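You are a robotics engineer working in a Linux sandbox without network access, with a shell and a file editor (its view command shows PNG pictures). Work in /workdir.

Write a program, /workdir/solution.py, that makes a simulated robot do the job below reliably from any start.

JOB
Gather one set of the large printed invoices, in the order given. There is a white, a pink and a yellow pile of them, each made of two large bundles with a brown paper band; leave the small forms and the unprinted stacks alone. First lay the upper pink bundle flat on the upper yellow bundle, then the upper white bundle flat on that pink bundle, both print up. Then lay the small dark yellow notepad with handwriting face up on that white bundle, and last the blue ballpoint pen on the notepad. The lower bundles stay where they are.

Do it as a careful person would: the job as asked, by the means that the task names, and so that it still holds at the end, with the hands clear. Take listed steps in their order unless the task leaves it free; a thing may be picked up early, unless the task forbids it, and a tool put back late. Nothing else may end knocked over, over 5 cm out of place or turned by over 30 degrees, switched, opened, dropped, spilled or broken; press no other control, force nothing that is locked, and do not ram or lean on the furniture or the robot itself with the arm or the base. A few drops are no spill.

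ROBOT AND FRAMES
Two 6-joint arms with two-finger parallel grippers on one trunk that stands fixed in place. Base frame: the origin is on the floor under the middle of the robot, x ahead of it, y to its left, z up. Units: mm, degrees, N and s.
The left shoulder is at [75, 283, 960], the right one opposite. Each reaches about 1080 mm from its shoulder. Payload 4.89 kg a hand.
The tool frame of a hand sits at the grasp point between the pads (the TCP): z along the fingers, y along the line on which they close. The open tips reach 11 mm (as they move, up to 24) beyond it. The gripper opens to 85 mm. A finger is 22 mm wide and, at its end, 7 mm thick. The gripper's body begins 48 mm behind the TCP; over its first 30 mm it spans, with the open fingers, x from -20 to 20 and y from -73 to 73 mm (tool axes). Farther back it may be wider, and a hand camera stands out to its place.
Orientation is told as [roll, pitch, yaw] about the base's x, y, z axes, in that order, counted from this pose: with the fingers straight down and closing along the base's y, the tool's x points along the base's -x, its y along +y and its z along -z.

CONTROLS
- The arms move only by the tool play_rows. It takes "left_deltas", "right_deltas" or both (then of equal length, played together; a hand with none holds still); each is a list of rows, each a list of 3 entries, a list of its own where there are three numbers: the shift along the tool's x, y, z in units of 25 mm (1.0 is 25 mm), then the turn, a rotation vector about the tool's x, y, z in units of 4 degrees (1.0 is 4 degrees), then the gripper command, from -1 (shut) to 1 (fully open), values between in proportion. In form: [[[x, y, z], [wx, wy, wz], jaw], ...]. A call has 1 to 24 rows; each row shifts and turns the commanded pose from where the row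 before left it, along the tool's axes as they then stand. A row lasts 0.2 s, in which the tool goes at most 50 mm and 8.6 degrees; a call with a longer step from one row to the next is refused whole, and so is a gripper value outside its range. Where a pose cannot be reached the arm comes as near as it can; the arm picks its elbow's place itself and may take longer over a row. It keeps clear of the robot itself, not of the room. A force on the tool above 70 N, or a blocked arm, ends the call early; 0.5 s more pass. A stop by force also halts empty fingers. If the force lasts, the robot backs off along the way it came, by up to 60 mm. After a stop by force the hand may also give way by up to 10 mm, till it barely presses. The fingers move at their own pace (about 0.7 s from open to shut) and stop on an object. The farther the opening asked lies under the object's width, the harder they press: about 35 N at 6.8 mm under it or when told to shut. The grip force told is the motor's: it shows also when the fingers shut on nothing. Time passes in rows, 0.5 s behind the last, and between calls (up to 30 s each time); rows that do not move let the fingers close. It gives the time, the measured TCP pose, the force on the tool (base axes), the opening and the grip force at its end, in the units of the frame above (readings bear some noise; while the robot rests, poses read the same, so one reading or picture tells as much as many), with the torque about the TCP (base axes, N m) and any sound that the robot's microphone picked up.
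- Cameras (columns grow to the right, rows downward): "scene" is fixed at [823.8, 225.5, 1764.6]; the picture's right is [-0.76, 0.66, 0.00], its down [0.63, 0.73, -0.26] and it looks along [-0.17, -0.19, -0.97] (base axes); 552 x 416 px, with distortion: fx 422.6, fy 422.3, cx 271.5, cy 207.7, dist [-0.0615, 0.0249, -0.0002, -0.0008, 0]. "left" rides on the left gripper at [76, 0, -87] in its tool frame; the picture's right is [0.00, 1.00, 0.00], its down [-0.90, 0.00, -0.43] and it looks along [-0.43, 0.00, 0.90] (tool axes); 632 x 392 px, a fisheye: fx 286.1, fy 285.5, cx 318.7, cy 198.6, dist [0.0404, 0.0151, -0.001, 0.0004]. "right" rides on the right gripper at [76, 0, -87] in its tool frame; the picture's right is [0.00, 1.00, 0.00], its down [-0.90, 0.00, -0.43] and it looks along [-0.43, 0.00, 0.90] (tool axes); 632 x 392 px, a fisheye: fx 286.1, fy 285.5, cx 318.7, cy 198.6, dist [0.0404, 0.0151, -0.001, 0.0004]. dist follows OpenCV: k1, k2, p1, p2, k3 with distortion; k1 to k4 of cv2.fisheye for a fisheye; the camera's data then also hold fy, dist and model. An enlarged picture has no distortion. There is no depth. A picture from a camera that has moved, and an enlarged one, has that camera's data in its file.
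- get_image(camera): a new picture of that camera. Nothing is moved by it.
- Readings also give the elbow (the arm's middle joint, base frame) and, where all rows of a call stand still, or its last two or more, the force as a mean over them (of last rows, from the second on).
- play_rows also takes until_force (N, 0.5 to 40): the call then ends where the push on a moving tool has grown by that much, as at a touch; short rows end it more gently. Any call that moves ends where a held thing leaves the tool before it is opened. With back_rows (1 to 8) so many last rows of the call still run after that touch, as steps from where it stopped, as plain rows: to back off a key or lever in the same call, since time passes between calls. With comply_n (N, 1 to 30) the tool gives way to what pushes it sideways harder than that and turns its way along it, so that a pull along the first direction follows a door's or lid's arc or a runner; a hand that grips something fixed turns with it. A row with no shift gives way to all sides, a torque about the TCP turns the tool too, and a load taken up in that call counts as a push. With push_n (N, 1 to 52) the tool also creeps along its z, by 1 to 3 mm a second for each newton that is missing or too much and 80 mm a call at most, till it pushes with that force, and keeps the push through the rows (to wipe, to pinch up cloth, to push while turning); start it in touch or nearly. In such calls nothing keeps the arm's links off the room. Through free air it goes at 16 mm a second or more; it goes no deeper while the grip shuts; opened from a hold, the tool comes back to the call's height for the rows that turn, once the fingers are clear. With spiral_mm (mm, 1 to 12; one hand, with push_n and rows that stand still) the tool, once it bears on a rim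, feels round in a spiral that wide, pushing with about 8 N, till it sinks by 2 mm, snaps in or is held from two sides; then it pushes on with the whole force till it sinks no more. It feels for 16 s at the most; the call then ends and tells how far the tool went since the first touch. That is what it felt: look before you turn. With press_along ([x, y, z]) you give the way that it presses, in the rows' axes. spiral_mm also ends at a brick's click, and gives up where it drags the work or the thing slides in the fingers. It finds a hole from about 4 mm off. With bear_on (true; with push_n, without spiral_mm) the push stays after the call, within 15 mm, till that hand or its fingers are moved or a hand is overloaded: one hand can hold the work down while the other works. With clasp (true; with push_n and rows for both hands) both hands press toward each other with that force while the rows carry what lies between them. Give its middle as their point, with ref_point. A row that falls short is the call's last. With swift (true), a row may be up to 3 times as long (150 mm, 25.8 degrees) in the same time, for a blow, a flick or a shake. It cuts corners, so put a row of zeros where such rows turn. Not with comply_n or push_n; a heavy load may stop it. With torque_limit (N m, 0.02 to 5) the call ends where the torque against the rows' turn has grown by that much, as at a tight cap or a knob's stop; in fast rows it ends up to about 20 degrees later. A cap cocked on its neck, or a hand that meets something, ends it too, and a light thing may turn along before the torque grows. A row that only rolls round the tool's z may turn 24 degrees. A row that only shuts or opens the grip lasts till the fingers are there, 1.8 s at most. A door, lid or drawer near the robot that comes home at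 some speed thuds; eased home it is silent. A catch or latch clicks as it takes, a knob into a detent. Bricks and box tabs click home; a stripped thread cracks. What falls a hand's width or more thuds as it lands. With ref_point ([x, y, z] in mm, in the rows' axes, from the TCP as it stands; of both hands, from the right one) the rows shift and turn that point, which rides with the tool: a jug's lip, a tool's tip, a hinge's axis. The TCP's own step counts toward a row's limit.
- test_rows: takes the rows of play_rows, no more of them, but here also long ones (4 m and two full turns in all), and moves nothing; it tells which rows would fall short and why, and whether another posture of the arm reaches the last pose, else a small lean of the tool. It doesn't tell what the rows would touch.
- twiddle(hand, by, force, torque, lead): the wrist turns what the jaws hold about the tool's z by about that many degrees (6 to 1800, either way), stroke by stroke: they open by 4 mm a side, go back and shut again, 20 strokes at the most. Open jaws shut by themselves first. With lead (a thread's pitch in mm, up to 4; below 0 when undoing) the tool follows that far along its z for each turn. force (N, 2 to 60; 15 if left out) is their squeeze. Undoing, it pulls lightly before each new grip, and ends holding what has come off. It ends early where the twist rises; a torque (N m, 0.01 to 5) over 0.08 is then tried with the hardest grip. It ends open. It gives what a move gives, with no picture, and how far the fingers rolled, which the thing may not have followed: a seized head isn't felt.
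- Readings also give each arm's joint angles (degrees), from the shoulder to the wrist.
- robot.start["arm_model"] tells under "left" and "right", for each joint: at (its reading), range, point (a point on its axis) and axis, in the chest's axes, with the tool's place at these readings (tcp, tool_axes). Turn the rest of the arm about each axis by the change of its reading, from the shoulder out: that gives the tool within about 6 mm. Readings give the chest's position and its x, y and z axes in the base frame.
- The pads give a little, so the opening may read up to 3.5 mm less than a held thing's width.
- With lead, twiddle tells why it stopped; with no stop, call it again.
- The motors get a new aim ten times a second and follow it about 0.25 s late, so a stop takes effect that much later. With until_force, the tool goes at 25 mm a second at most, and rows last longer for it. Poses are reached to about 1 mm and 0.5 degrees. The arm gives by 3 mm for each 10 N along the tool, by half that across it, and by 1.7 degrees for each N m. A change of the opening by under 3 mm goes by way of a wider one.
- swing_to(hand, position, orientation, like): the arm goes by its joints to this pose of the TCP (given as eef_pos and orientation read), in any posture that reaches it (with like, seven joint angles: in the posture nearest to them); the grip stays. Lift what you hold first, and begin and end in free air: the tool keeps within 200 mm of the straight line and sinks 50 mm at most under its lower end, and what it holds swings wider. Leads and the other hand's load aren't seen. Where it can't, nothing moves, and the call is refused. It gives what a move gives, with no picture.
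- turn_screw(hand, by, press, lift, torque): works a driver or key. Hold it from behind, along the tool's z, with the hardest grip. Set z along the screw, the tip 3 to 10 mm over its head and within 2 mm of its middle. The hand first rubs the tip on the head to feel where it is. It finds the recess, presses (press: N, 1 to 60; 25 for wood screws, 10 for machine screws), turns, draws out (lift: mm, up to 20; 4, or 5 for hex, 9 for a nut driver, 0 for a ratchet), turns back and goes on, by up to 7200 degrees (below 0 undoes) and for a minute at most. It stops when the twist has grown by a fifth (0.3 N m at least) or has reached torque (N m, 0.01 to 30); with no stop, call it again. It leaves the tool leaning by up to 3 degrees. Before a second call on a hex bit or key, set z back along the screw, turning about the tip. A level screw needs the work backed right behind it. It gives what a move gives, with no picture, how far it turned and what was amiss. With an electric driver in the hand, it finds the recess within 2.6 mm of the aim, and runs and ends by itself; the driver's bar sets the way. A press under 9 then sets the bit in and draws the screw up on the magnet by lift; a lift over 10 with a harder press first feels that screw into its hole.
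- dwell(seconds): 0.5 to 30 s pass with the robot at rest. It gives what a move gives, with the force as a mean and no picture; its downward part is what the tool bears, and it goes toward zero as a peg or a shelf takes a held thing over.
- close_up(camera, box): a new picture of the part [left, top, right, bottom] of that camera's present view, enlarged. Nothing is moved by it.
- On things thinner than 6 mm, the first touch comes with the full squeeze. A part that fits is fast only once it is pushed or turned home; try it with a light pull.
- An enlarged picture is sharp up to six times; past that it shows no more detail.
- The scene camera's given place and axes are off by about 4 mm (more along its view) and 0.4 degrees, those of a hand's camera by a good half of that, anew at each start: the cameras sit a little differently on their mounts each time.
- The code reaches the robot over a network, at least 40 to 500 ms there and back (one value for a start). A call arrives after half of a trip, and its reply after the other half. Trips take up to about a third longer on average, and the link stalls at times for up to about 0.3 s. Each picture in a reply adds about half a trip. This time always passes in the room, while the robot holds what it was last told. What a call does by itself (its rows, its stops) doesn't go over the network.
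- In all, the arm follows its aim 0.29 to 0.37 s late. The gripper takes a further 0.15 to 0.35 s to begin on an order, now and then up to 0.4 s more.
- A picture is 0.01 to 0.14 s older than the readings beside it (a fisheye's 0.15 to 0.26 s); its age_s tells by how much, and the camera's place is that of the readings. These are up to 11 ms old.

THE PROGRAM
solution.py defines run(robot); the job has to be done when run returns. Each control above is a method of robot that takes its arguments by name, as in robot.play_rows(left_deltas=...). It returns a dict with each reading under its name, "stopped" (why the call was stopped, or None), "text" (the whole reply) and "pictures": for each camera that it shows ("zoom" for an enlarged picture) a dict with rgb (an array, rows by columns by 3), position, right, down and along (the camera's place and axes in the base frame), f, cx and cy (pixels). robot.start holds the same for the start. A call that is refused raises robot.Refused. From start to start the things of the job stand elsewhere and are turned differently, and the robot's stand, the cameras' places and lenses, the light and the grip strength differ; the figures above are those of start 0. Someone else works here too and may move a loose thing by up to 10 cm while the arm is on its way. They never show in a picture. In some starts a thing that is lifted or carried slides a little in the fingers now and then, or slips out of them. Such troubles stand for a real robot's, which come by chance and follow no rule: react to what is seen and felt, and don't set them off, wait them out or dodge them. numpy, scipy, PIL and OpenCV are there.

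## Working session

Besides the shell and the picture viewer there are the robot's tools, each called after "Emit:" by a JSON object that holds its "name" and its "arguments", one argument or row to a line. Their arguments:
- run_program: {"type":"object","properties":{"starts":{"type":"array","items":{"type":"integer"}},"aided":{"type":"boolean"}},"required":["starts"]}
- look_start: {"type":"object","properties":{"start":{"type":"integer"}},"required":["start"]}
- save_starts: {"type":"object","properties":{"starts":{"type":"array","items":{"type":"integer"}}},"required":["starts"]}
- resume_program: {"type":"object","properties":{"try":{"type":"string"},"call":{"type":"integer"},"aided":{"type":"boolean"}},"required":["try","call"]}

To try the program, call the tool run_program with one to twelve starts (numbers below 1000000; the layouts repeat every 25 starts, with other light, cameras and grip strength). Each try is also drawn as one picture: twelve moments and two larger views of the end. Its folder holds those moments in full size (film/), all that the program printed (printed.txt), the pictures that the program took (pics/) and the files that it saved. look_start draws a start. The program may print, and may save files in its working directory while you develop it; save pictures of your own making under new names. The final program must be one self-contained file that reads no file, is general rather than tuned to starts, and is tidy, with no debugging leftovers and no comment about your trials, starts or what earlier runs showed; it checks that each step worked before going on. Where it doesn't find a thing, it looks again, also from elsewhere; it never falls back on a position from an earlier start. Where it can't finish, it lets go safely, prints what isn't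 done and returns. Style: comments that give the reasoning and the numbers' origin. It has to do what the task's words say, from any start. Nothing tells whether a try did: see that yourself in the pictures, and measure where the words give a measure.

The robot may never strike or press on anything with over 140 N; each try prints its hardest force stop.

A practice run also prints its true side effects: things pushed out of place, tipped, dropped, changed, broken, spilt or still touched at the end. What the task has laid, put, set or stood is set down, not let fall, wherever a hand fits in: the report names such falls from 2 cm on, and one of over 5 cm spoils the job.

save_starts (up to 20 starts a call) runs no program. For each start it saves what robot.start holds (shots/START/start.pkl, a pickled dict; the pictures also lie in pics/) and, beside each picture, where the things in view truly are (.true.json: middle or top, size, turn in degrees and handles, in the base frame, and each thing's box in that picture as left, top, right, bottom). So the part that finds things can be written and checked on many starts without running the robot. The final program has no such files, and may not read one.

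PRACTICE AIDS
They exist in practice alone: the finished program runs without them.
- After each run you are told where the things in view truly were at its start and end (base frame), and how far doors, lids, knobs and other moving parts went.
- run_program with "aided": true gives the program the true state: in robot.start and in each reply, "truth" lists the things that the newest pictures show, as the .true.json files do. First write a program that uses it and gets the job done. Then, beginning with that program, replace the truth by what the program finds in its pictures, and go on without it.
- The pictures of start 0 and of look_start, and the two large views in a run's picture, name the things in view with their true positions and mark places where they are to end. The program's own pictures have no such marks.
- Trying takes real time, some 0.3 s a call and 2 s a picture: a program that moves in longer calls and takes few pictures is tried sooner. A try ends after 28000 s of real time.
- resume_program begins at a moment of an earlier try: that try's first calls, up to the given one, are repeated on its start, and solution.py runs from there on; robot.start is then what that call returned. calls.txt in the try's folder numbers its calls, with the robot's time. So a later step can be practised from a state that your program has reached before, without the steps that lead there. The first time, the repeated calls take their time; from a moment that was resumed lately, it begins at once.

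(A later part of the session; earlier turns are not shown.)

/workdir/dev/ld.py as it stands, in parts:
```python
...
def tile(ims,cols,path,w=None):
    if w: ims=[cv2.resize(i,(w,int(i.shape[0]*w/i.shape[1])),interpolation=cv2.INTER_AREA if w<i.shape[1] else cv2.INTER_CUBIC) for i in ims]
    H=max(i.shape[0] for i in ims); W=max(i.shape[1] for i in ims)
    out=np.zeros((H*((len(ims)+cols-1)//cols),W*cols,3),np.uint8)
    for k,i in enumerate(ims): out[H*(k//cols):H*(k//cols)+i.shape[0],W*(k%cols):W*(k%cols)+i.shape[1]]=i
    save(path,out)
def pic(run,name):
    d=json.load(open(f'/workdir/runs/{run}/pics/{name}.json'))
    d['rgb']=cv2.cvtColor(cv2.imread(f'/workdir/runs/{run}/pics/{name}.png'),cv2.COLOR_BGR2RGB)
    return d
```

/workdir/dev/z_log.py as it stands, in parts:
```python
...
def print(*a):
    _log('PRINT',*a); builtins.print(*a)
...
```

Emit:
{"name": "run_program", "arguments": {
  "starts": [150,151,152,153,154,155,156,157,158,159]
}}

```text
start 150: the program ran to its end; ended at 466 s after 190 calls; force stops 0; side effects: none; picture: runs/031_start150/film.png
truly, at the start (base frame, mm): banded pink invoice bundle 01257 middle [696.0, 13.0, 777.0], turned -89.0 degrees; banded yellow invoice bundle 01257 middle [688.0, -263.0, 777.0], turned -96.0 degrees; banded white invoice bundle 01257 middle [702.0, 241.0, 778.0], turned -90.0 degrees; yellow notepad middle [925.0, 51.0, 842.0], turned -90.0 degrees; blue ballpoint pen middle [877.0, 245.0, 766.0], turned -85.0 degrees; banded white invoice bundle 01401 middle [700.0, 240.0, 766.0], turned -90.0 degrees; banded yellow invoice bundle 01401 middle [689.0, -262.0, 766.0], turned -96.0 degrees; small clear cup middle [922.0, 262.0, 778.0], turned -90.0 degrees; banded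 pink invoice bundle 01401 middle [698.0, 14.0, 766.0], turned -89.0 degrees; green rag middle [1006.0, 430.0, 776.0], its own corners [[907.0, 569.0, 763.0], [915.0, 296.0, 761.0], [1113.0, 316.0, 761.0], [1106.0, 559.0, 761.0]], 56% lying open; grey rag middle [1032.0, 381.0, 762.0], its own corners [[950.0, 438.0, 761.0], [969.0, 303.0, 761.0], [1119.0, 325.0, 762.0], [1091.0, 461.0, 761.0]], 92% lying open; gathered invoice stack middle [705.0, -518.0, 784.0], turned -96.0 degrees; gathered invoice stack middle [698.0, -512.0, 768.0], turned -97.0 degrees; face-down pink sheet 01248 middle [712.0, -524.0, 793.0], its own corners [[563.0, -618.0, 793.0], [583.0, -403.0, 793.0], [861.0, -430.0, 793.0], [840.0, -645.0, 793.0]], 100% lying open; taped paper box middle [1006.0, 59.0, 789.0], turned -92.0 degrees
truly, at the end (base frame, mm): banded pink invoice bundle 01257 middle [690.0, -261.0, 788.0], turned -95.0 degrees; banded yellow invoice bundle 01257 middle [689.0, -263.0, 777.0], turned -95.0 degrees; banded white invoice bundle 01257 middle [690.0, -259.0, 800.0], turned -95.0 degrees; yellow notepad middle [691.0, -260.0, 809.0], turned -95.0 degrees; blue ballpoint pen middle [689.0, -257.0, 817.0], turned 85.0 degrees; blank white slip stack middle [672.0, -709.0, 776.0], turned -98.0 degrees; black rag middle [610.0, -828.0, 772.0], its own corners [[540.0, -875.0, 763.0], [681.0, -871.0, 764.0], [672.0, -780.0, 761.0], [537.0, -789.0, 757.0]], 66% lying open; banded white invoice bundle 01401 middle [700.0, 240.0, 766.0], turned -90.0 degrees; topmost face-down pink sheet 01250 middle [721.0, -620.0, 794.0], its own corners [[559.0, -691.0, 793.0], [612.0, -482.0, 795.0], [882.0, -549.0, 794.0], [830.0, -759.0, 790.0]], 100% lying open; face-down yellow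 sheet 01250 middle [720.0, -619.0, 794.0], its own corners [[559.0, -690.0, 793.0], [611.0, -481.0, 795.0], [882.0, -548.0, 794.0], [830.0, -758.0, 790.0]], 100% lying open; face-down white sheet 01250 middle [720.0, -618.0, 794.0], its own corners [[558.0, -689.0, 793.0], [611.0, -480.0, 794.0], [881.0, -547.0, 793.0], [829.0, -757.0, 789.0]], 100% lying open; face-down pink sheet 01249 middle [703.0, -553.0, 794.0], its own corners [[543.0, -627.0, 794.0], [591.0, -417.0, 794.0], [863.0, -479.0, 794.0], [814.0, -690.0, 792.0]], 100% lying open; face-down white sheet 01249 middle [718.0, -580.0, 793.0], its own corners [[563.0, -665.0, 793.0], [597.0, -452.0, 793.0], [873.0, -495.0, 793.0], [839.0, -709.0, 791.0]], 100% lying open; face-down yellow sheet 01249 middle [716.0, -547.0, 794.0], its own corners [[556.0, -621.0, 794.0], [604.0, -411.0, 793.0], [876.0, -473.0, 793.0], [827.0, -684.0, 792.0]], 100% lying open; red rag middle [578.0, -933.0, 770.0], its own corners [[564.0, -862.0, 762.0], [569.0, -1004.0, 762.0], [598.0, -999.0, 765.0], [596.0, -867.0, 766.0]], 68% lying open; face-down pink sheet 01248 middle [712.0, -524.0, 793.0], its own corners [[563.0, -618.0, 793.0], [583.0, -403.0, 793.0], [861.0, -430.0, 793.0], [840.0, -645.0, 793.0]], 100% lying open
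The set is gathered.

start 151: the program ran to its end; ended at 1439 s after 647 calls; force stops 0; side effects: none; picture: runs/031_start151/film.png
truly, at the start (base frame, mm): banded pink invoice bundle 01257 middle [696.0, 13.0, 777.0], turned -89.0 degrees; banded yellow invoice bundle 01257 middle [688.0, -263.0, 777.0], turned -96.0 degrees; banded white invoice bundle 01257 middle [702.0, 241.0, 778.0], turned -90.0 degrees; yellow notepad middle [925.0, 51.0, 842.0], turned -90.0 degrees; blue ballpoint pen middle [935.0, 219.0, 766.0], turned -2.0 degrees; banded yellow invoice bundle 01401 middle [689.0, -262.0, 766.0], turned -96.0 degrees; banded pink invoice bundle 01401 middle [698.0, 14.0, 766.0], turned -89.0 degrees; banded white invoice bundle 01401 middle [700.0, 240.0, 766.0], turned -90.0 degrees; small clear cup middle [922.0, 262.0, 778.0], turned -90.0 degrees; green rag middle [1006.0, 430.0, 776.0], its own corners [[907.0, 569.0, 763.0], [915.0, 296.0, 761.0], [1113.0, 316.0, 761.0], [1106.0, 559.0, 761.0]], 56% lying open; gathered invoice stack middle [705.0, -518.0, 784.0], turned -96.0 degrees; gathered invoice stack middle [698.0, -512.0, 768.0], turned -97.0 degrees; face-down pink sheet 01248 middle [712.0, -524.0, 793.0], its own corners [[563.0, -618.0, 793.0], [583.0, -403.0, 793.0], [861.0, -430.0, 793.0], [840.0, -645.0, 793.0]], 100% lying open
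truly, at the end (base frame, mm): banded pink invoice bundle 01257 middle [689.0, -261.0, 788.0], turned -96.0 degrees; banded yellow invoice bundle 01257 middle [689.0, -263.0, 777.0], turned -95.0 degrees; banded white invoice bundle 01257 middle [689.0, -261.0, 800.0], turned -95.0 degrees; yellow notepad middle [691.0, -262.0, 809.0], turned -95.0 degrees; blue ballpoint pen middle [692.0, -261.0, 817.0], turned -95.0 degrees; banded yellow invoice bundle 01401 middle [689.0, -262.0, 766.0], turned -95.0 degrees; face-down pink sheet 01248 middle [712.0, -524.0, 793.0], its own corners [[563.0, -618.0, 793.0], [583.0, -403.0, 793.0], [861.0, -430.0, 793.0], [840.0, -645.0, 793.0]], 100% lying open; gathered invoice stack middle [705.0, -518.0, 784.0], turned -96.0 degrees; face-down pink sheet 01249 middle [703.0, -553.0, 794.0], its own corners [[543.0, -627.0, 794.0], [591.0, -417.0, 794.0], [863.0, -479.0, 794.0], [814.0, -690.0, 792.0]], 100% lying open; gathered invoice stack middle [698.0, -512.0, 768.0], turned -97.0 degrees; face-down yellow sheet 01249 middle [716.0, -547.0, 794.0], its own corners [[556.0, -621.0, 794.0], [604.0, -411.0, 793.0], [876.0, -473.0, 793.0], [827.0, -684.0, 792.0]], 100% lying open; face-down white sheet 01249 middle [718.0, -580.0, 793.0], its own corners [[563.0, -665.0, 793.0], [597.0, -452.0, 793.0], [873.0, -495.0, 793.0], [839.0, -709.0, 791.0]], 100% lying open; face-down white sheet 01250 middle [720.0, -618.0, 794.0], its own corners [[558.0, -689.0, 793.0], [611.0, -480.0, 794.0], [881.0, -547.0, 793.0], [829.0, -757.0, 789.0]], 100% lying open; face-down yellow sheet 01250 middle [720.0, -619.0, 794.0], its own corners [[559.0, -690.0, 793.0], [611.0, -481.0, 795.0], [882.0, -548.0, 794.0], [830.0, -758.0, 790.0]], 100%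 lying open; topmost face-down pink sheet 01250 middle [721.0, -620.0, 794.0], its own corners [[559.0, -691.0, 793.0], [612.0, -482.0, 795.0], [882.0, -549.0, 794.0], [830.0, -759.0, 790.0]], 100% lying open
the pink bundle is nowhere to be seen
the pink bundle is nowhere to be seen
the notepad is nowhere to be seen
the notepad is nowhere to be seen
the notepad is nowhere to be seen
the left hand did not get to [881. 220. 888.] (stopped in row 10 (left hand): the held thing left the tool; the commanded pose is now the measured one)
the pen is not in the hand
the left hand did not get to [712. -13. 888.] (stopped in row 17 (left hand): the held thing left the tool; the commanded pose is now the measured one)
the pen has tipped in the fingers
the notepad is nowhere to be seen
The set is gathered.

start 152: the program ran to its end; ended at 1025 s after 373 calls; force stops 0; side effects: none; picture: runs/031_start152/film.png
truly, at the start (base frame, mm): banded pink invoice bundle 01257 middle [646.0, -37.0, 777.0], turned -89.0 degrees; banded yellow invoice bundle 01257 middle [638.0, -313.0, 777.0], turned -96.0 degrees; banded white invoice bundle 01257 middle [652.0, 191.0, 778.0], turned -90.0 degrees; yellow notepad middle [875.0, 1.0, 842.0], turned -90.0 degrees; blue ballpoint pen middle [879.0, 136.0, 766.0], turned 1.0 degrees; banded yellow invoice bundle 01401 middle [639.0, -312.0, 766.0], turned -96.0 degrees; banded white invoice bundle 01401 middle [650.0, 190.0, 766.0], turned -90.0 degrees; banded pink invoice bundle 01401 middle [647.0, -36.0, 766.0], turned -89.0 degrees; small clear cup middle [872.0, 212.0, 778.0], turned -90.0 degrees; gathered invoice stack middle [655.0, -568.0, 784.0], turned -96.0 degrees; face-down pink sheet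 01248 middle [662.0, -574.0, 793.0], its own corners [[513.0, -668.0, 793.0], [533.0, -453.0, 793.0], [811.0, -480.0, 793.0], [790.0, -695.0, 793.0]], 100% lying open; gathered invoice stack middle [648.0, -562.0, 768.0], turned -97.0 degrees; face-down yellow sheet 01249 middle [666.0, -597.0, 794.0], its own corners [[506.0, -671.0, 794.0], [554.0, -461.0, 793.0], [826.0, -523.0, 793.0], [777.0, -734.0, 792.0]], 100% lying open; face-down pink sheet 01249 middle [653.0, -603.0, 794.0], its own corners [[493.0, -677.0, 794.0], [541.0, -467.0, 794.0], [813.0, -529.0, 794.0], [764.0, -740.0, 792.0]], 100% lying open; green rag middle [956.0, 380.0, 776.0], its own corners [[857.0, 519.0, 763.0], [865.0, 246.0, 761.0], [1063.0, 266.0, 761.0], [1056.0, 509.0, 761.0]], 56% lying open; grey card box lid middle [948.0, -144.0, 809.0], turned -91.0 degrees
truly, at the end (base frame, mm): banded pink invoice bundle 01257 middle [639.0, -312.0, 788.0], turned -95.0 degrees; banded yellow invoice bundle 01257 middle [639.0, -313.0, 777.0], turned -95.0 degrees; banded white invoice bundle 01257 middle [640.0, -311.0, 800.0], turned -95.0 degrees; yellow notepad middle [644.0, -311.0, 809.0], turned -96.0 degrees; blue ballpoint pen middle [856.0, 130.0, 770.0], turned 2.0 degrees; blank white slip stack middle [622.0, -759.0, 776.0], turned -98.0 degrees; topmost face-down pink sheet 01250 middle [671.0, -670.0, 794.0], its own corners [[509.0, -741.0, 793.0], [562.0, -532.0, 795.0], [832.0, -599.0, 794.0], [780.0, -809.0, 790.0]], 100% lying open; face-down yellow sheet 01250 middle [670.0, -669.0, 794.0], its own corners [[509.0, -740.0, 793.0], [561.0, -531.0, 795.0], [832.0, -598.0, 794.0], [780.0, -808.0, 790.0]], 100% lying open; face-down white sheet 01250 middle [670.0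, -668.0, 794.0], its own corners [[508.0, -739.0, 793.0], [561.0, -530.0, 794.0], [831.0, -597.0, 793.0], [779.0, -807.0, 789.0]], 100% lying open; face-down pink sheet 01249 middle [653.0, -603.0, 794.0], its own corners [[493.0, -677.0, 794.0], [541.0, -467.0, 794.0], [813.0, -529.0, 794.0], [764.0, -740.0, 792.0]], 100% lying open; face-down white sheet 01249 middle [668.0, -630.0, 793.0], its own corners [[513.0, -715.0, 793.0], [547.0, -502.0, 793.0], [823.0, -545.0, 793.0], [789.0, -759.0, 791.0]], 100% lying open; face-down yellow sheet 01249 middle [666.0, -597.0, 794.0], its own corners [[506.0, -671.0, 794.0], [554.0, -461.0, 793.0], [826.0, -523.0, 793.0], [777.0, -734.0, 792.0]], 100% lying open; face-down pink sheet 01248 middle [662.0, -574.0, 793.0], its own corners [[513.0, -668.0, 793.0], [533.0, -453.0, 793.0], [811.0, -480.0, 793.0], [790.0, -695.0, 793.0]], 100% lying open; gathered invoice stack middle [655.0, -568.0, 784.0], turned -96.0 degrees; black rag middle [560.0, -878.0, 772.0], its own corners [[490.0, -925.0, 763.0], [631.0, -921.0, 764.0], [622.0, -830.0, 761.0], [487.0, -839.0, 757.0]], 66% lying open; banded white invoice bundle 01401 middle [650.0, 190.0, 766.0], turned -90.0 degrees
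the left hand did not get to [824. 142. 888.] (stopped in row 12 (left hand): the held thing left the tool; the commanded pose is now the measured one)
the fingers do not get down to the pen
the pen has tipped in the fingers
the fingers do not get down to the pen
the pen has tipped in the fingers
the left hand did not get to [808. 127. 888.] (stopped in row 8 (left hand): the held thing left the tool; the commanded pose is now the measured one)
the left hand did not get to [806. 128. 888.] (stopped in row 8 (left hand): the held thing left the tool; the commanded pose is now the measured one)
the pen has tipped in the fingers
Stopped: no success in 8 attempts. Not done: pen on notepad

start 153: the program ran to its end; ended at 486 s after 188 calls; force stops 0; side effects: none; picture: runs/031_start153/film.png
truly, at the start (base frame, mm): banded pink invoice bundle 01257 middle [696.0, 63.0, 777.0], turned -89.0 degrees; banded yellow invoice bundle 01257 middle [688.0, -213.0, 777.0], turned -96.0 degrees; banded white invoice bundle 01257 middle [702.0, 291.0, 778.0], turned -90.0 degrees; yellow notepad middle [925.0, 101.0, 842.0], turned -90.0 degrees; blue ballpoint pen middle [860.0, 227.0, 766.0], turned -90.0 degrees; banded yellow invoice bundle 01401 middle [689.0, -212.0, 766.0], turned -96.0 degrees; banded white invoice bundle 01401 middle [700.0, 290.0, 766.0], turned -90.0 degrees; gathered invoice stack middle [705.0, -468.0, 784.0], turned -96.0 degrees; face-down pink sheet 01248 middle [712.0, -474.0, 793.0], its own corners [[563.0, -568.0, 793.0], [583.0, -353.0, 793.0], [861.0, -380.0, 793.0], [840.0, -595.0, 793.0]], 100% lying open; gathered invoice stack middle [698.0, -462.0, 768.0], turned -97.0 degrees; face-down yellow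 sheet 01249 middle [716.0, -497.0, 794.0], its own corners [[556.0, -571.0, 794.0], [604.0, -361.0, 793.0], [876.0, -423.0, 793.0], [827.0, -634.0, 792.0]], 100% lying open; face-down pink sheet 01249 middle [703.0, -503.0, 794.0], its own corners [[543.0, -577.0, 794.0], [591.0, -367.0, 794.0], [863.0, -429.0, 794.0], [814.0, -640.0, 792.0]], 100% lying open; banded pink invoice bundle 01401 middle [698.0, 64.0, 766.0], turned -89.0 degrees; face-down white sheet 01249 middle [718.0, -530.0, 793.0], its own corners [[563.0, -615.0, 793.0], [597.0, -402.0, 793.0], [873.0, -445.0, 793.0], [839.0, -659.0, 791.0]], 100% lying open; small clear cup middle [922.0, 312.0, 778.0], turned -90.0 degrees; face-down white sheet 01250 middle [720.0, -568.0, 794.0], its own corners [[558.0, -639.0, 793.0], [611.0, -430.0, 794.0], [881.0, -497.0, 793.0], [829.0, -707.0, 789.0]], 100% lying open
truly, at the end (base frame, mm): banded pink invoice bundle 01257 middle [688.0, -212.0, 788.0], turned -96.0 degrees; banded yellow invoice bundle 01257 middle [689.0, -213.0, 777.0], turned -95.0 degrees; banded white invoice bundle 01257 middle [687.0, -213.0, 800.0], turned -96.0 degrees; yellow notepad middle [690.0, -217.0, 809.0], turned -96.0 degrees; blue ballpoint pen middle [686.0, -219.0, 816.0], turned -95.0 degrees; black rag middle [610.0, -778.0, 772.0], its own corners [[541.0, -825.0, 763.0], [681.0, -821.0, 764.0], [672.0, -730.0, 761.0], [537.0, -739.0, 757.0]], 66% lying open; banded white invoice bundle 01401 middle [700.0, 290.0, 766.0], turned -90.0 degrees; blank white slip stack middle [672.0, -659.0, 776.0], turned -98.0 degrees; red rag middle [578.0, -883.0, 770.0], its own corners [[564.0, -812.0, 762.0], [569.0, -954.0, 762.0], [598.0, -949.0, 765.0], [597.0,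 -817.0, 766.0]], 68% lying open; topmost face-down pink sheet 01250 middle [721.0, -570.0, 794.0], its own corners [[559.0, -641.0, 793.0], [612.0, -432.0, 795.0], [882.0, -499.0, 794.0], [830.0, -709.0, 790.0]], 100% lying open; face-down yellow sheet 01250 middle [720.0, -569.0, 794.0], its own corners [[559.0, -640.0, 793.0], [611.0, -431.0, 795.0], [882.0, -498.0, 794.0], [830.0, -708.0, 790.0]], 100% lying open; face-down white sheet 01250 middle [720.0, -568.0, 794.0], its own corners [[558.0, -639.0, 793.0], [611.0, -430.0, 794.0], [881.0, -497.0, 793.0], [829.0, -707.0, 789.0]], 100% lying open; face-down white sheet 01249 middle [718.0, -530.0, 793.0], its own corners [[563.0, -615.0, 793.0], [597.0, -402.0, 793.0], [873.0, -445.0, 793.0], [839.0, -659.0, 791.0]], 100% lying open; face-down pink sheet 01249 middle [703.0, -503.0, 794.0], its own corners [[543.0, -577.0, 794.0], [591.0, -367.0, 794.0], [863.0, -429.0, 794.0], [814.0, -640.0, 792.0]], 100% lying open; paper clip middle [723.0, -790.0, 761.0], turned -150.0 degrees; flowered rag middle [652.0, -897.0, 759.0], its own corners [[613.0, -813.0, 767.0], [608.0, -946.0, 707.0], [685.0, -944.0, 698.0], [686.0, -813.0, 763.0]], 55% lying open
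The set is gathered.

start 154: the program ran to its end; ended at 589 s after 254 calls; force stops 0; side effects: none; picture: runs/031_start154/film.png
truly, at the start (base frame, mm): banded pink invoice bundle 01257 middle [696.0, -37.0, 777.0], turned -89.0 degrees; banded yellow invoice bundle 01257 middle [688.0, -313.0, 777.0], turned -96.0 degrees; banded white invoice bundle 01257 middle [702.0, 191.0, 778.0], turned -90.0 degrees; yellow notepad middle [925.0, 1.0, 842.0], turned -90.0 degrees; blue ballpoint pen middle [936.0, 151.0, 766.0], turned -8.0 degrees; banded white invoice bundle 01401 middle [700.0, 190.0, 766.0], turned -90.0 degrees; banded yellow invoice bundle 01401 middle [689.0, -312.0, 766.0], turned -96.0 degrees; banded pink invoice bundle 01401 middle [697.0, -36.0, 766.0], turned -89.0 degrees
truly, at the end (base frame, mm): banded pink invoice bundle 01257 middle [690.0, -312.0, 788.0], turned -95.0 degrees; banded yellow invoice bundle 01257 middle [689.0, -313.0, 777.0], turned -95.0 degrees; banded white invoice bundle 01257 middle [689.0, -311.0, 800.0], turned -94.0 degrees; yellow notepad middle [688.0, -311.0, 809.0], turned -95.0 degrees; blue ballpoint pen middle [686.0, -314.0, 816.0], turned -95.0 degrees; blank white slip stack middle [672.0, -759.0, 776.0], turned -98.0 degrees; face-down pink sheet 01249 middle [703.0, -603.0, 794.0], its own corners [[543.0, -677.0, 794.0], [591.0, -467.0, 794.0], [863.0, -529.0, 794.0], [814.0, -740.0, 792.0]], 100% lying open; topmost face-down pink sheet 01250 middle [721.0, -670.0, 794.0], its own corners [[559.0, -741.0, 793.0], [612.0, -532.0, 795.0], [882.0, -599.0, 794.0], [830.0, -809.0, 790.0]], 100% lying open; face-down yellow sheet 01250 middle [720.0, -669.0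, 794.0], its own corners [[559.0, -740.0, 793.0], [611.0, -531.0, 795.0], [882.0, -598.0, 794.0], [830.0, -808.0, 790.0]], 100% lying open; face-down white sheet 01250 middle [720.0, -668.0, 794.0], its own corners [[558.0, -739.0, 793.0], [611.0, -530.0, 794.0], [881.0, -597.0, 793.0], [829.0, -807.0, 789.0]], 100% lying open; face-down white sheet 01249 middle [718.0, -630.0, 793.0], its own corners [[563.0, -715.0, 793.0], [597.0, -502.0, 793.0], [873.0, -545.0, 793.0], [839.0, -759.0, 791.0]], 100% lying open; black rag middle [610.0, -878.0, 772.0], its own corners [[540.0, -925.0, 763.0], [681.0, -921.0, 764.0], [672.0, -830.0, 761.0], [537.0, -839.0, 757.0]], 66% lying open; face-down yellow sheet 01249 middle [716.0, -597.0, 794.0], its own corners [[556.0, -671.0, 794.0], [604.0, -461.0, 793.0], [876.0, -523.0, 793.0], [827.0, -734.0, 792.0]], 100% lying open; banded white invoice bundle 01401 middle [700.0, 190.0, 766.0], turned -90.0 degrees; face-down pink sheet 01248 middle [712.0, -574.0, 793.0], its own corners [[563.0, -668.0, 793.0], [583.0, -453.0, 793.0], [861.0, -480.0, 793.0], [840.0, -695.0, 793.0]], 100% lying open; gathered invoice stack middle [705.0, -568.0, 784.0], turned -96.0 degrees
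the pen is not in the hand
The set is gathered.

start 155: the program ran to its end; ended at 386 s after 173 calls; force stops 0; side effects: none; picture: runs/031_start155/film.png
truly, at the start (base frame, mm): banded pink invoice bundle 01257 middle [696.0, 13.0, 777.0], turned -89.0 degrees; banded yellow invoice bundle 01257 middle [688.0, -263.0, 777.0], turned -96.0 degrees; banded white invoice bundle 01257 middle [702.0, 241.0, 778.0], turned -90.0 degrees; yellow notepad middle [925.0, 51.0, 842.0], turned -90.0 degrees; blue ballpoint pen middle [943.0, 213.0, 766.0], turned -3.0 degrees; banded white invoice bundle 01401 middle [700.0, 240.0, 766.0], turned -90.0 degrees; banded yellow invoice bundle 01401 middle [689.0, -262.0, 766.0], turned -96.0 degrees; banded pink invoice bundle 01401 middle [698.0, 14.0, 766.0], turned -89.0 degrees; gathered invoice stack middle [705.0, -518.0, 784.0], turned -96.0 degrees; face-down pink sheet 01248 middle [712.0, -524.0, 793.0], its own corners [[563.0, -618.0, 793.0], [583.0, -403.0, 793.0], [861.0, -430.0, 793.0], [840.0, -645.0, 793.0]], 100% lying open; gathered invoice stack middle [698.0, -512.0, 768.0], turned -97.0 degrees; face-down yellow sheet 01249 middle [716.0, -547.0, 794.0], its own corners [[556.0, -621.0, 794.0], [604.0, -411.0, 793.0], [876.0, -473.0, 793.0], [827.0, -684.0, 792.0]], 100% lying open; face-down pink sheet 01249 middle [703.0, -553.0, 794.0], its own corners [[543.0, -627.0, 794.0], [591.0, -417.0, 794.0], [863.0, -479.0, 794.0], [814.0, -690.0, 792.0]], 100% lying open; face-down white sheet 01249 middle [718.0, -580.0, 793.0], its own corners [[563.0, -665.0, 793.0], [597.0, -452.0, 793.0], [873.0, -495.0, 793.0], [839.0, -709.0, 791.0]], 100% lying open; small clear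 cup middle [922.0, 262.0, 778.0], turned -90.0 degrees; face-down white sheet 01250 middle [720.0, -618.0, 794.0], its own corners [[558.0, -689.0, 793.0], [611.0, -480.0, 794.0], [881.0, -547.0, 793.0], [829.0, -757.0, 789.0]], 100% lying open
truly, at the end (base frame, mm): banded pink invoice bundle 01257 middle [689.0, -262.0, 788.0], turned -95.0 degrees; banded yellow invoice bundle 01257 middle [689.0, -263.0, 777.0], turned -95.0 degrees; banded white invoice bundle 01257 middle [691.0, -261.0, 800.0], turned -95.0 degrees; yellow notepad middle [693.0, -262.0, 809.0], turned -95.0 degrees; blue ballpoint pen middle [691.0, -265.0, 817.0], turned -94.0 degrees; blank white slip stack middle [672.0, -709.0, 776.0], turned -98.0 degrees; black rag middle [610.0, -828.0, 772.0], its own corners [[540.0, -875.0, 763.0], [681.0, -871.0, 764.0], [672.0, -780.0, 761.0], [537.0, -789.0, 757.0]], 66% lying open; banded white invoice bundle 01401 middle [700.0, 240.0, 766.0], turned -90.0 degrees; topmost face-down pink sheet 01250 middle [721.0, -620.0, 794.0], its own corners [[559.0, -691.0, 793.0], [612.0, -482.0, 795.0], [882.0, -549.0, 794.0], [830.0, -759.0, 790.0]], 100% lying open; face-down yellow sheet 01250 middle [720.0, -619.0, 794.0], its own corners [[559.0, -690.0, 793.0], [611.0, -481.0, 795.0], [882.0, -548.0, 794.0], [830.0, -758.0, 790.0]], 100% lying open; face-down white sheet 01250 middle [720.0, -618.0, 794.0], its own corners [[558.0, -689.0, 793.0], [611.0, -480.0, 794.0], [881.0, -547.0, 793.0], [829.0, -757.0, 789.0]], 100% lying open; face-down pink sheet 01249 middle [703.0, -553.0, 794.0], its own corners [[543.0, -627.0, 794.0], [591.0, -417.0, 794.0], [863.0, -479.0, 794.0], [814.0, -690.0, 792.0]], 100% lying open; face-down white sheet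 01249 middle [718.0, -580.0, 793.0], its own corners [[563.0, -665.0, 793.0], [597.0, -452.0, 793.0], [873.0, -495.0, 793.0], [839.0, -709.0, 791.0]], 100% lying open; face-down yellow sheet 01249 middle [716.0, -547.0, 794.0], its own corners [[556.0, -621.0, 794.0], [604.0, -411.0, 793.0], [876.0, -473.0, 793.0], [827.0, -684.0, 792.0]], 100% lying open; red rag middle [578.0, -933.0, 770.0], its own corners [[564.0, -862.0, 762.0], [569.0, -1004.0, 762.0], [598.0, -999.0, 765.0], [596.0, -867.0, 766.0]], 68% lying open; face-down pink sheet 01248 middle [712.0, -524.0, 793.0], its own corners [[563.0, -618.0, 793.0], [583.0, -403.0, 793.0], [861.0, -430.0, 793.0], [840.0, -645.0, 793.0]], 100% lying open
The set is gathered.

start 156: the program ran to its end; ended at 385 s after 174 calls; force stops 0; side effects: none; picture: runs/031_start156/film.png
truly, at the start (base frame, mm): banded pink invoice bundle 01257 middle [646.0, 63.0, 777.0], turned -89.0 degrees; banded yellow invoice bundle 01257 middle [638.0, -213.0, 777.0], turned -96.0 degrees; banded white invoice bundle 01257 middle [652.0, 291.0, 778.0], turned -90.0 degrees; yellow notepad middle [875.0, 101.0, 842.0], turned -90.0 degrees; blue ballpoint pen middle [823.0, 212.0, 766.0], turned -106.0 degrees; banded yellow invoice bundle 01401 middle [639.0, -212.0, 766.0], turned -96.0 degrees; banded white invoice bundle 01401 middle [650.0, 290.0, 766.0], turned -90.0 degrees; face-down pink sheet 01248 middle [662.0, -474.0, 793.0], its own corners [[513.0, -568.0, 793.0], [533.0, -353.0, 793.0], [811.0, -380.0, 793.0], [790.0, -595.0, 793.0]], 100% lying open; gathered invoice stack middle [655.0, -468.0, 784.0], turned -96.0 degrees; gathered invoice stack middle [648.0, -462.0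, 768.0], turned -97.0 degrees; face-down yellow sheet 01249 middle [666.0, -497.0, 794.0], its own corners [[506.0, -571.0, 794.0], [554.0, -361.0, 793.0], [826.0, -423.0, 793.0], [777.0, -634.0, 792.0]], 100% lying open; face-down pink sheet 01249 middle [653.0, -503.0, 794.0], its own corners [[493.0, -577.0, 794.0], [541.0, -367.0, 794.0], [813.0, -429.0, 794.0], [764.0, -640.0, 792.0]], 100% lying open; banded pink invoice bundle 01401 middle [648.0, 64.0, 766.0], turned -89.0 degrees; grey card box lid middle [948.0, -44.0, 809.0], turned -91.0 degrees; face-down white sheet 01249 middle [668.0, -530.0, 793.0], its own corners [[513.0, -615.0, 793.0], [547.0, -402.0, 793.0], [823.0, -445.0, 793.0], [789.0, -659.0, 791.0]], 100% lying open; small clear cup middle [872.0, 312.0, 778.0], turned -90.0 degrees
truly, at the end (base frame, mm): banded pink invoice bundle 01257 middle [638.0, -214.0, 788.0], turned -95.0 degrees; banded yellow invoice bundle 01257 middle [639.0, -213.0, 777.0], turned -95.0 degrees; banded white invoice bundle 01257 middle [638.0, -214.0, 800.0], turned -96.0 degrees; yellow notepad middle [639.0, -215.0, 809.0], turned -96.0 degrees; blue ballpoint pen middle [635.0, -213.0, 817.0], turned -96.0 degrees; black rag middle [560.0, -778.0, 772.0], its own corners [[491.0, -825.0, 763.0], [631.0, -821.0, 764.0], [622.0, -730.0, 761.0], [487.0, -739.0, 757.0]], 66% lying open; banded white invoice bundle 01401 middle [650.0, 290.0, 766.0], turned -90.0 degrees; blank white slip stack middle [622.0, -659.0, 776.0], turned -98.0 degrees; topmost face-down pink sheet 01250 middle [671.0, -570.0, 794.0], its own corners [[509.0, -641.0, 793.0], [562.0, -432.0, 795.0], [832.0, -499.0, 794.0], [780.0, -709.0, 790.0]], 100% lying open; face-down yellow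 sheet 01250 middle [670.0, -569.0, 794.0], its own corners [[509.0, -640.0, 793.0], [561.0, -431.0, 795.0], [832.0, -498.0, 794.0], [780.0, -708.0, 790.0]], 100% lying open; face-down white sheet 01250 middle [670.0, -568.0, 794.0], its own corners [[508.0, -639.0, 793.0], [561.0, -430.0, 794.0], [831.0, -497.0, 793.0], [779.0, -707.0, 789.0]], 100% lying open; red rag middle [528.0, -883.0, 770.0], its own corners [[514.0, -812.0, 762.0], [519.0, -954.0, 762.0], [548.0, -949.0, 765.0], [547.0, -817.0, 766.0]], 68% lying open; face-down white sheet 01249 middle [668.0, -530.0, 793.0], its own corners [[513.0, -615.0, 793.0], [547.0, -402.0, 793.0], [823.0, -445.0, 793.0], [789.0, -659.0, 791.0]], 100% lying open; face-down pink sheet 01249 middle [653.0, -503.0, 794.0], its own corners [[493.0, -577.0, 794.0], [541.0, -367.0, 794.0], [813.0, -429.0, 794.0], [764.0, -640.0, 792.0]], 100% lying open; paper clip middle [673.0, -790.0, 761.0], turned -150.0 degrees; face-down yellow sheet 01249 middle [666.0, -497.0, 794.0], its own corners [[506.0, -571.0, 794.0], [554.0, -361.0, 793.0], [826.0, -423.0, 793.0], [777.0, -634.0, 792.0]], 100% lying open
The set is gathered.

start 157: the program ran to its end; ended at 1304 s after 522 calls; force stops 0; side effects: none; picture: runs/031_start157/film.png
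truly, at the start (base frame, mm): banded pink invoice bundle 01257 middle [746.0, -37.0, 777.0], turned -89.0 degrees; banded yellow invoice bundle 01257 middle [738.0, -313.0, 777.0], turned -96.0 degrees; banded white invoice bundle 01257 middle [752.0, 191.0, 778.0], turned -90.0 degrees; yellow notepad middle [975.0, 1.0, 842.0], turned -90.0 degrees; blue ballpoint pen middle [975.0, 134.0, 766.0], turned -180.0 degrees; banded yellow invoice bundle 01401 middle [739.0, -312.0, 766.0], turned -96.0 degrees; banded pink invoice bundle 01401 middle [747.0, -36.0, 766.0], turned -89.0 degrees; banded white invoice bundle 01401 middle [750.0, 190.0, 766.0], turned -90.0 degrees
truly, at the end (base frame, mm): banded pink invoice bundle 01257 middle [740.0, -313.0, 788.0], turned -95.0 degrees; banded yellow invoice bundle 01257 middle [739.0, -313.0, 777.0], turned -95.0 degrees; banded white invoice bundle 01257 middle [740.0, -313.0, 800.0], turned -95.0 degrees; yellow notepad middle [744.0, -315.0, 809.0], turned -95.0 degrees; blue ballpoint pen middle [980.0, 124.0, 766.0], turned -179.0 degrees; banded yellow invoice bundle 01401 middle [739.0, -312.0, 766.0], turned -95.0 degrees; face-down pink sheet 01248 middle [762.0, -574.0, 793.0], its own corners [[613.0, -668.0, 793.0], [633.0, -453.0, 793.0], [911.0, -480.0, 793.0], [890.0, -695.0, 793.0]], 100% lying open; gathered invoice stack middle [755.0, -568.0, 784.0], turned -96.0 degrees; gathered invoice stack middle [748.0, -562.0, 768.0], turned -97.0 degrees; face-down pink sheet 01249 middle [753.0, -603.0, 794.0], its own corners [[593.0, -677.0, 794.0], [641.0, -467.0, 794.0], [913.0, -529.0, 794.0], [864.0, -740.0, 792.0]], 100% lying open; face-down yellow sheet 01249 middle [766.0, -597.0, 794.0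], its own corners [[606.0, -671.0, 794.0], [654.0, -461.0, 793.0], [926.0, -523.0, 793.0], [877.0, -734.0, 792.0]], 100% lying open
the fingers do not get down to the pen
the hand cannot reach both the pen and the notepad
the fingers do not get down to the pen
the fingers do not get down to the pen
the fingers do not get down to the pen
the fingers do not get down to the pen
the fingers do not get down to the pen
the fingers do not get down to the pen
Stopped: no success in 8 attempts. Not done: pen on notepad

start 158: the program ran to its end; ended at 617 s after 324 calls; force stops 0; side effects: none; picture: runs/031_start158/film.png
truly, at the start (base frame, mm): banded pink invoice bundle 01257 middle [746.0, 13.0, 777.0], turned -89.0 degrees; banded yellow invoice bundle 01257 middle [738.0, -263.0, 777.0], turned -96.0 degrees; banded white invoice bundle 01257 middle [752.0, 241.0, 778.0], turned -90.0 degrees; yellow notepad middle [975.0, 51.0, 842.0], turned -90.0 degrees; blue ballpoint pen middle [923.0, 256.0, 766.0], turned -90.0 degrees; banded yellow invoice bundle 01401 middle [739.0, -262.0, 766.0], turned -96.0 degrees; banded pink invoice bundle 01401 middle [748.0, 14.0, 766.0], turned -89.0 degrees; banded white invoice bundle 01401 middle [750.0, 240.0, 766.0], turned -90.0 degrees; gathered invoice stack middle [755.0, -518.0, 784.0], turned -96.0 degrees; gathered invoice stack middle [748.0, -512.0, 768.0], turned -97.0 degrees; face-down pink sheet 01248 middle [762.0, -524.0, 793.0], its own corners [[613.0, -618.0, 793.0], [633.0, -403.0, 793.0], [911.0, -430.0, 793.0], [890.0, -645.0, 793.0]], 100% lying open
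truly, at the end (base frame, mm): banded pink invoice bundle 01257 middle [746.0, 13.0, 777.0], turned -89.0 degrees; banded yellow invoice bundle 01257 middle [738.0, -263.0, 777.0], turned -96.0 degrees; banded white invoice bundle 01257 middle [752.0, 241.0, 778.0], turned -90.0 degrees; yellow notepad middle [975.0, 51.0, 842.0], turned -90.0 degrees; blue ballpoint pen middle [923.0, 256.0, 766.0], turned -90.0 degrees; black rag middle [660.0, -828.0, 772.0], its own corners [[590.0, -875.0, 763.0], [731.0, -871.0, 764.0], [722.0, -780.0, 761.0], [587.0, -789.0, 757.0]], 66% lying open; blank white slip stack middle [722.0, -709.0, 776.0], turned -98.0 degrees; banded white invoice bundle 01401 middle [750.0, 240.0, 766.0], turned -90.0 degrees; topmost face-down pink sheet 01250 middle [771.0, -620.0, 794.0], its own corners [[609.0, -691.0, 793.0], [662.0, -482.0, 795.0], [932.0, -549.0, 794.0], [880.0, -759.0, 790.0]], 100% lying open; face-down yellow sheet 01250 middle [770.0, -619.0, 794.0], its own corners [[609.0, -690.0, 793.0], [661.0, -481.0, 795.0], [932.0, -548.0, 794.0], [880.0, -758.0, 790.0]], 100% lying open; face-down white sheet 01250 middle [770.0, -618.0, 794.0], its own corners [[608.0, -689.0, 793.0], [661.0, -480.0, 794.0], [931.0, -547.0, 793.0], [879.0, -757.0, 789.0]], 100% lying open; red rag middle [628.0, -933.0, 770.0], its own corners [[614.0, -862.0, 762.0], [619.0, -1004.0, 762.0], [648.0, -999.0, 765.0], [646.0, -867.0, 766.0]], 68% lying open; face-down pink sheet 01249 middle [753.0, -553.0, 794.0], its own corners [[593.0, -627.0, 794.0], [641.0, -417.0, 794.0], [913.0, -479.0, 794.0], [864.0, -690.0, 792.0]], 100% lying open; face-down white sheet 01249 middle [768.0, -580.0, 793.0], its own corners [[613.0, -665.0, 793.0],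 [647.0, -452.0, 793.0], [923.0, -495.0, 793.0], [889.0, -709.0, 791.0]], 100% lying open
the yellow bundle is nowhere to be seen
the yellow bundle is nowhere to be seen
the yellow bundle is nowhere to be seen
the yellow bundle is nowhere to be seen
the yellow bundle is nowhere to be seen
the yellow bundle is nowhere to be seen
the yellow bundle is nowhere to be seen
the yellow bundle is nowhere to be seen
Stopped: no success in 8 attempts. Not done: pink bundle on yellow bundle; white bundle on pink bundle; notepad on white bundle; pen on notepad

start 159: the program ran to its end; ended at 465 s after 210 calls; force stops 0; side effects: none; picture: runs/031_start159/film.png
truly, at the start (base frame, mm): banded pink invoice bundle 01257 middle [696.0, 13.0, 777.0], turned -89.0 degrees; banded yellow invoice bundle 01257 middle [688.0, -263.0, 777.0], turned -96.0 degrees; banded white invoice bundle 01257 middle [702.0, 241.0, 778.0], turned -90.0 degrees; yellow notepad middle [925.0, 51.0, 842.0], turned -90.0 degrees; blue ballpoint pen middle [927.0, 184.0, 766.0], turned 178.0 degrees; banded yellow invoice bundle 01401 middle [689.0, -262.0, 766.0], turned -96.0 degrees; banded white invoice bundle 01401 middle [700.0, 240.0, 766.0], turned -90.0 degrees; banded pink invoice bundle 01401 middle [698.0, 14.0, 766.0], turned -89.0 degrees; gathered invoice stack middle [705.0, -518.0, 784.0], turned -96.0 degrees; face-down pink sheet 01248 middle [712.0, -524.0, 793.0], its own corners [[563.0, -618.0, 793.0], [583.0, -403.0, 793.0], [861.0, -430.0, 793.0], [840.0, -645.0, 793.0]], 100% lying open; gathered invoice stack middle [698.0, -512.0, 768.0], turned -97.0 degrees; small clear cup middle [922.0, 262.0, 778.0], turned -90.0 degrees; face-down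 yellow sheet 01249 middle [716.0, -547.0, 794.0], its own corners [[556.0, -621.0, 794.0], [604.0, -411.0, 793.0], [876.0, -473.0, 793.0], [827.0, -684.0, 792.0]], 100% lying open; face-down pink sheet 01249 middle [703.0, -553.0, 794.0], its own corners [[543.0, -627.0, 794.0], [591.0, -417.0, 794.0], [863.0, -479.0, 794.0], [814.0, -690.0, 792.0]], 100% lying open; grey card box lid middle [998.0, -94.0, 809.0], turned -91.0 degrees; grey card box middle [998.0, -94.0, 786.0], turned -91.0 degrees
truly, at the end (base frame, mm): banded pink invoice bundle 01257 middle [689.0, -262.0, 788.0], turned -96.0 degrees; banded yellow invoice bundle 01257 middle [689.0, -263.0, 777.0], turned -95.0 degrees; banded white invoice bundle 01257 middle [690.0, -261.0, 800.0], turned -96.0 degrees; yellow notepad middle [693.0, -263.0, 809.0], turned -95.0 degrees; blue ballpoint pen middle [694.0, -261.0, 817.0], turned 85.0 degrees; blank white slip stack middle [672.0, -709.0, 776.0], turned -98.0 degrees; black rag middle [610.0, -828.0, 772.0], its own corners [[540.0, -875.0, 763.0], [681.0, -871.0, 764.0], [672.0, -780.0, 761.0], [537.0, -789.0, 757.0]], 66% lying open; banded white invoice bundle 01401 middle [700.0, 240.0, 766.0], turned -90.0 degrees; topmost face-down pink sheet 01250 middle [721.0, -620.0, 794.0], its own corners [[559.0, -691.0, 793.0], [612.0, -482.0, 795.0], [882.0, -549.0, 794.0], [830.0, -759.0, 790.0]], 100% lying open; face-down yellow sheet 01250 middle [720.0, -619.0, 794.0], its own corners [[559.0, -690.0, 793.0], [611.0, -481.0, 795.0], [882.0, -548.0, 794.0], [830.0, -758.0, 790.0]], 100% lying open; face-down white sheet 01250 middle [720.0, -618.0, 794.0], its own corners [[558.0, -689.0, 793.0], [611.0, -480.0, 794.0], [881.0, -547.0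, 793.0], [829.0, -757.0, 789.0]], 100% lying open; face-down pink sheet 01249 middle [703.0, -553.0, 794.0], its own corners [[543.0, -627.0, 794.0], [591.0, -417.0, 794.0], [863.0, -479.0, 794.0], [814.0, -690.0, 792.0]], 100% lying open; face-down white sheet 01249 middle [718.0, -580.0, 793.0], its own corners [[563.0, -665.0, 793.0], [597.0, -452.0, 793.0], [873.0, -495.0, 793.0], [839.0, -709.0, 791.0]], 100% lying open; face-down yellow sheet 01249 middle [716.0, -547.0, 794.0], its own corners [[556.0, -621.0, 794.0], [604.0, -411.0, 793.0], [876.0, -473.0, 793.0], [827.0, -684.0, 792.0]], 100% lying open; face-down pink sheet 01248 middle [712.0, -524.0, 793.0], its own corners [[563.0, -618.0, 793.0], [583.0, -403.0, 793.0], [861.0, -430.0, 793.0], [840.0, -645.0, 793.0]], 100% lying open; red rag middle [578.0, -933.0, 770.0], its own corners [[564.0, -862.0, 762.0], [569.0, -1004.0, 762.0], [598.0, -999.0, 765.0], [596.0, -867.0, 766.0]], 68% lying open
The set is gathered.
```

```bash
cd /workdir; ls runs/031_start158 runs/031_start158/pics | head -30; ls runs/031_start151/pics | wc -l; cat dev/ld.py; ls shots | wc -l
```

```text
runs/031_start158:
calls.txt
film
film.png
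pics
printed.txt
solution.py

runs/031_start158/pics:
000_left.json
000_left.png
000_right.json
000_right.png
000_scene.json
000_scene.png
006_scene.json
006_scene.png
009_left.json
009_left.png
011_left.json
011_left.png
014_left.json
014_left.png
016_left.json
016_left.png
019_left.json
019_left.png
021_left.json
021_left.png
024_left.json
448
import pickle, json, numpy as np, cv2
def load(i):
    s=pickle.load(open(f'/workdir/shots/{i}/start.pkl','rb'))
    T={}
    for c in ['scene','left','right']:
        for t in json.load(open(f'/workdir/shots/{i}/pics/000_{c}.true.json'))['things']:
            T[t['name']]=t
    return s,T
def save(p,rgb): cv2.imwrite(p,cv2.cvtColor(np.ascontiguousarray(rgb),cv2.COLOR_RGB2BGR))
import glob
def looks(run):
    return [pickle.load(open(f,'rb')) for f in sorted(glob.glob(f'/workdir/runs/{run}/look*.pkl'))]
def tile(ims,cols,path,w=None):
    if w: ims=[cv2.resize(i,(w,int(i.shape[0]*w/i.shape[1])),interpolation=cv2.INTER_AREA if w<i.shape[1] else cv2.INTER_CUBIC) for i in ims]
    H=max(i.shape[0] for i in ims); W=max(i.shape[1] for i in ims)
    out=np.zeros((H*((len(ims)+cols-1)//cols),W*cols,3),np.uint8)
    for k,i in enumerate(ims): out[H*(k//cols):H*(k//cols)+i.shape[0],W*(k%cols):W*(k%cols)+i.shape[1]]=i
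    save(path,out)
def pic(run,name):
    d=json.load(open(f'/workdir/runs/{run}/pics/{name}.json'))
    d['rgb']=cv2.cvtColor(cv2.imread(f'/workdir/runs/{run}/pics/{name}.png'),cv2.COLOR_BGR2RGB)
    return d
40
```

```bash
cd /workdir/dev; python - <<'EOF'
from ld import *
import os
r='031_start158'
names=sorted(f[:-4] for f in os.listdir(f'../runs/{r}/pics') if f.endswith('.png'))
print(names[:20])
tile([pic(r,n)['rgb'] for n in names[:12]],3,'/tmp/a.png',520)
EOF
```

```text
['000_left', '000_right', '000_scene', '006_scene', '009_left', '011_left', '014_left', '016_left', '019_left', '021_left', '024_left', '026_left', '029_left', '031_left', '034_left', '036_left', '039_left', '041_left', '044_left', '046_left']
```

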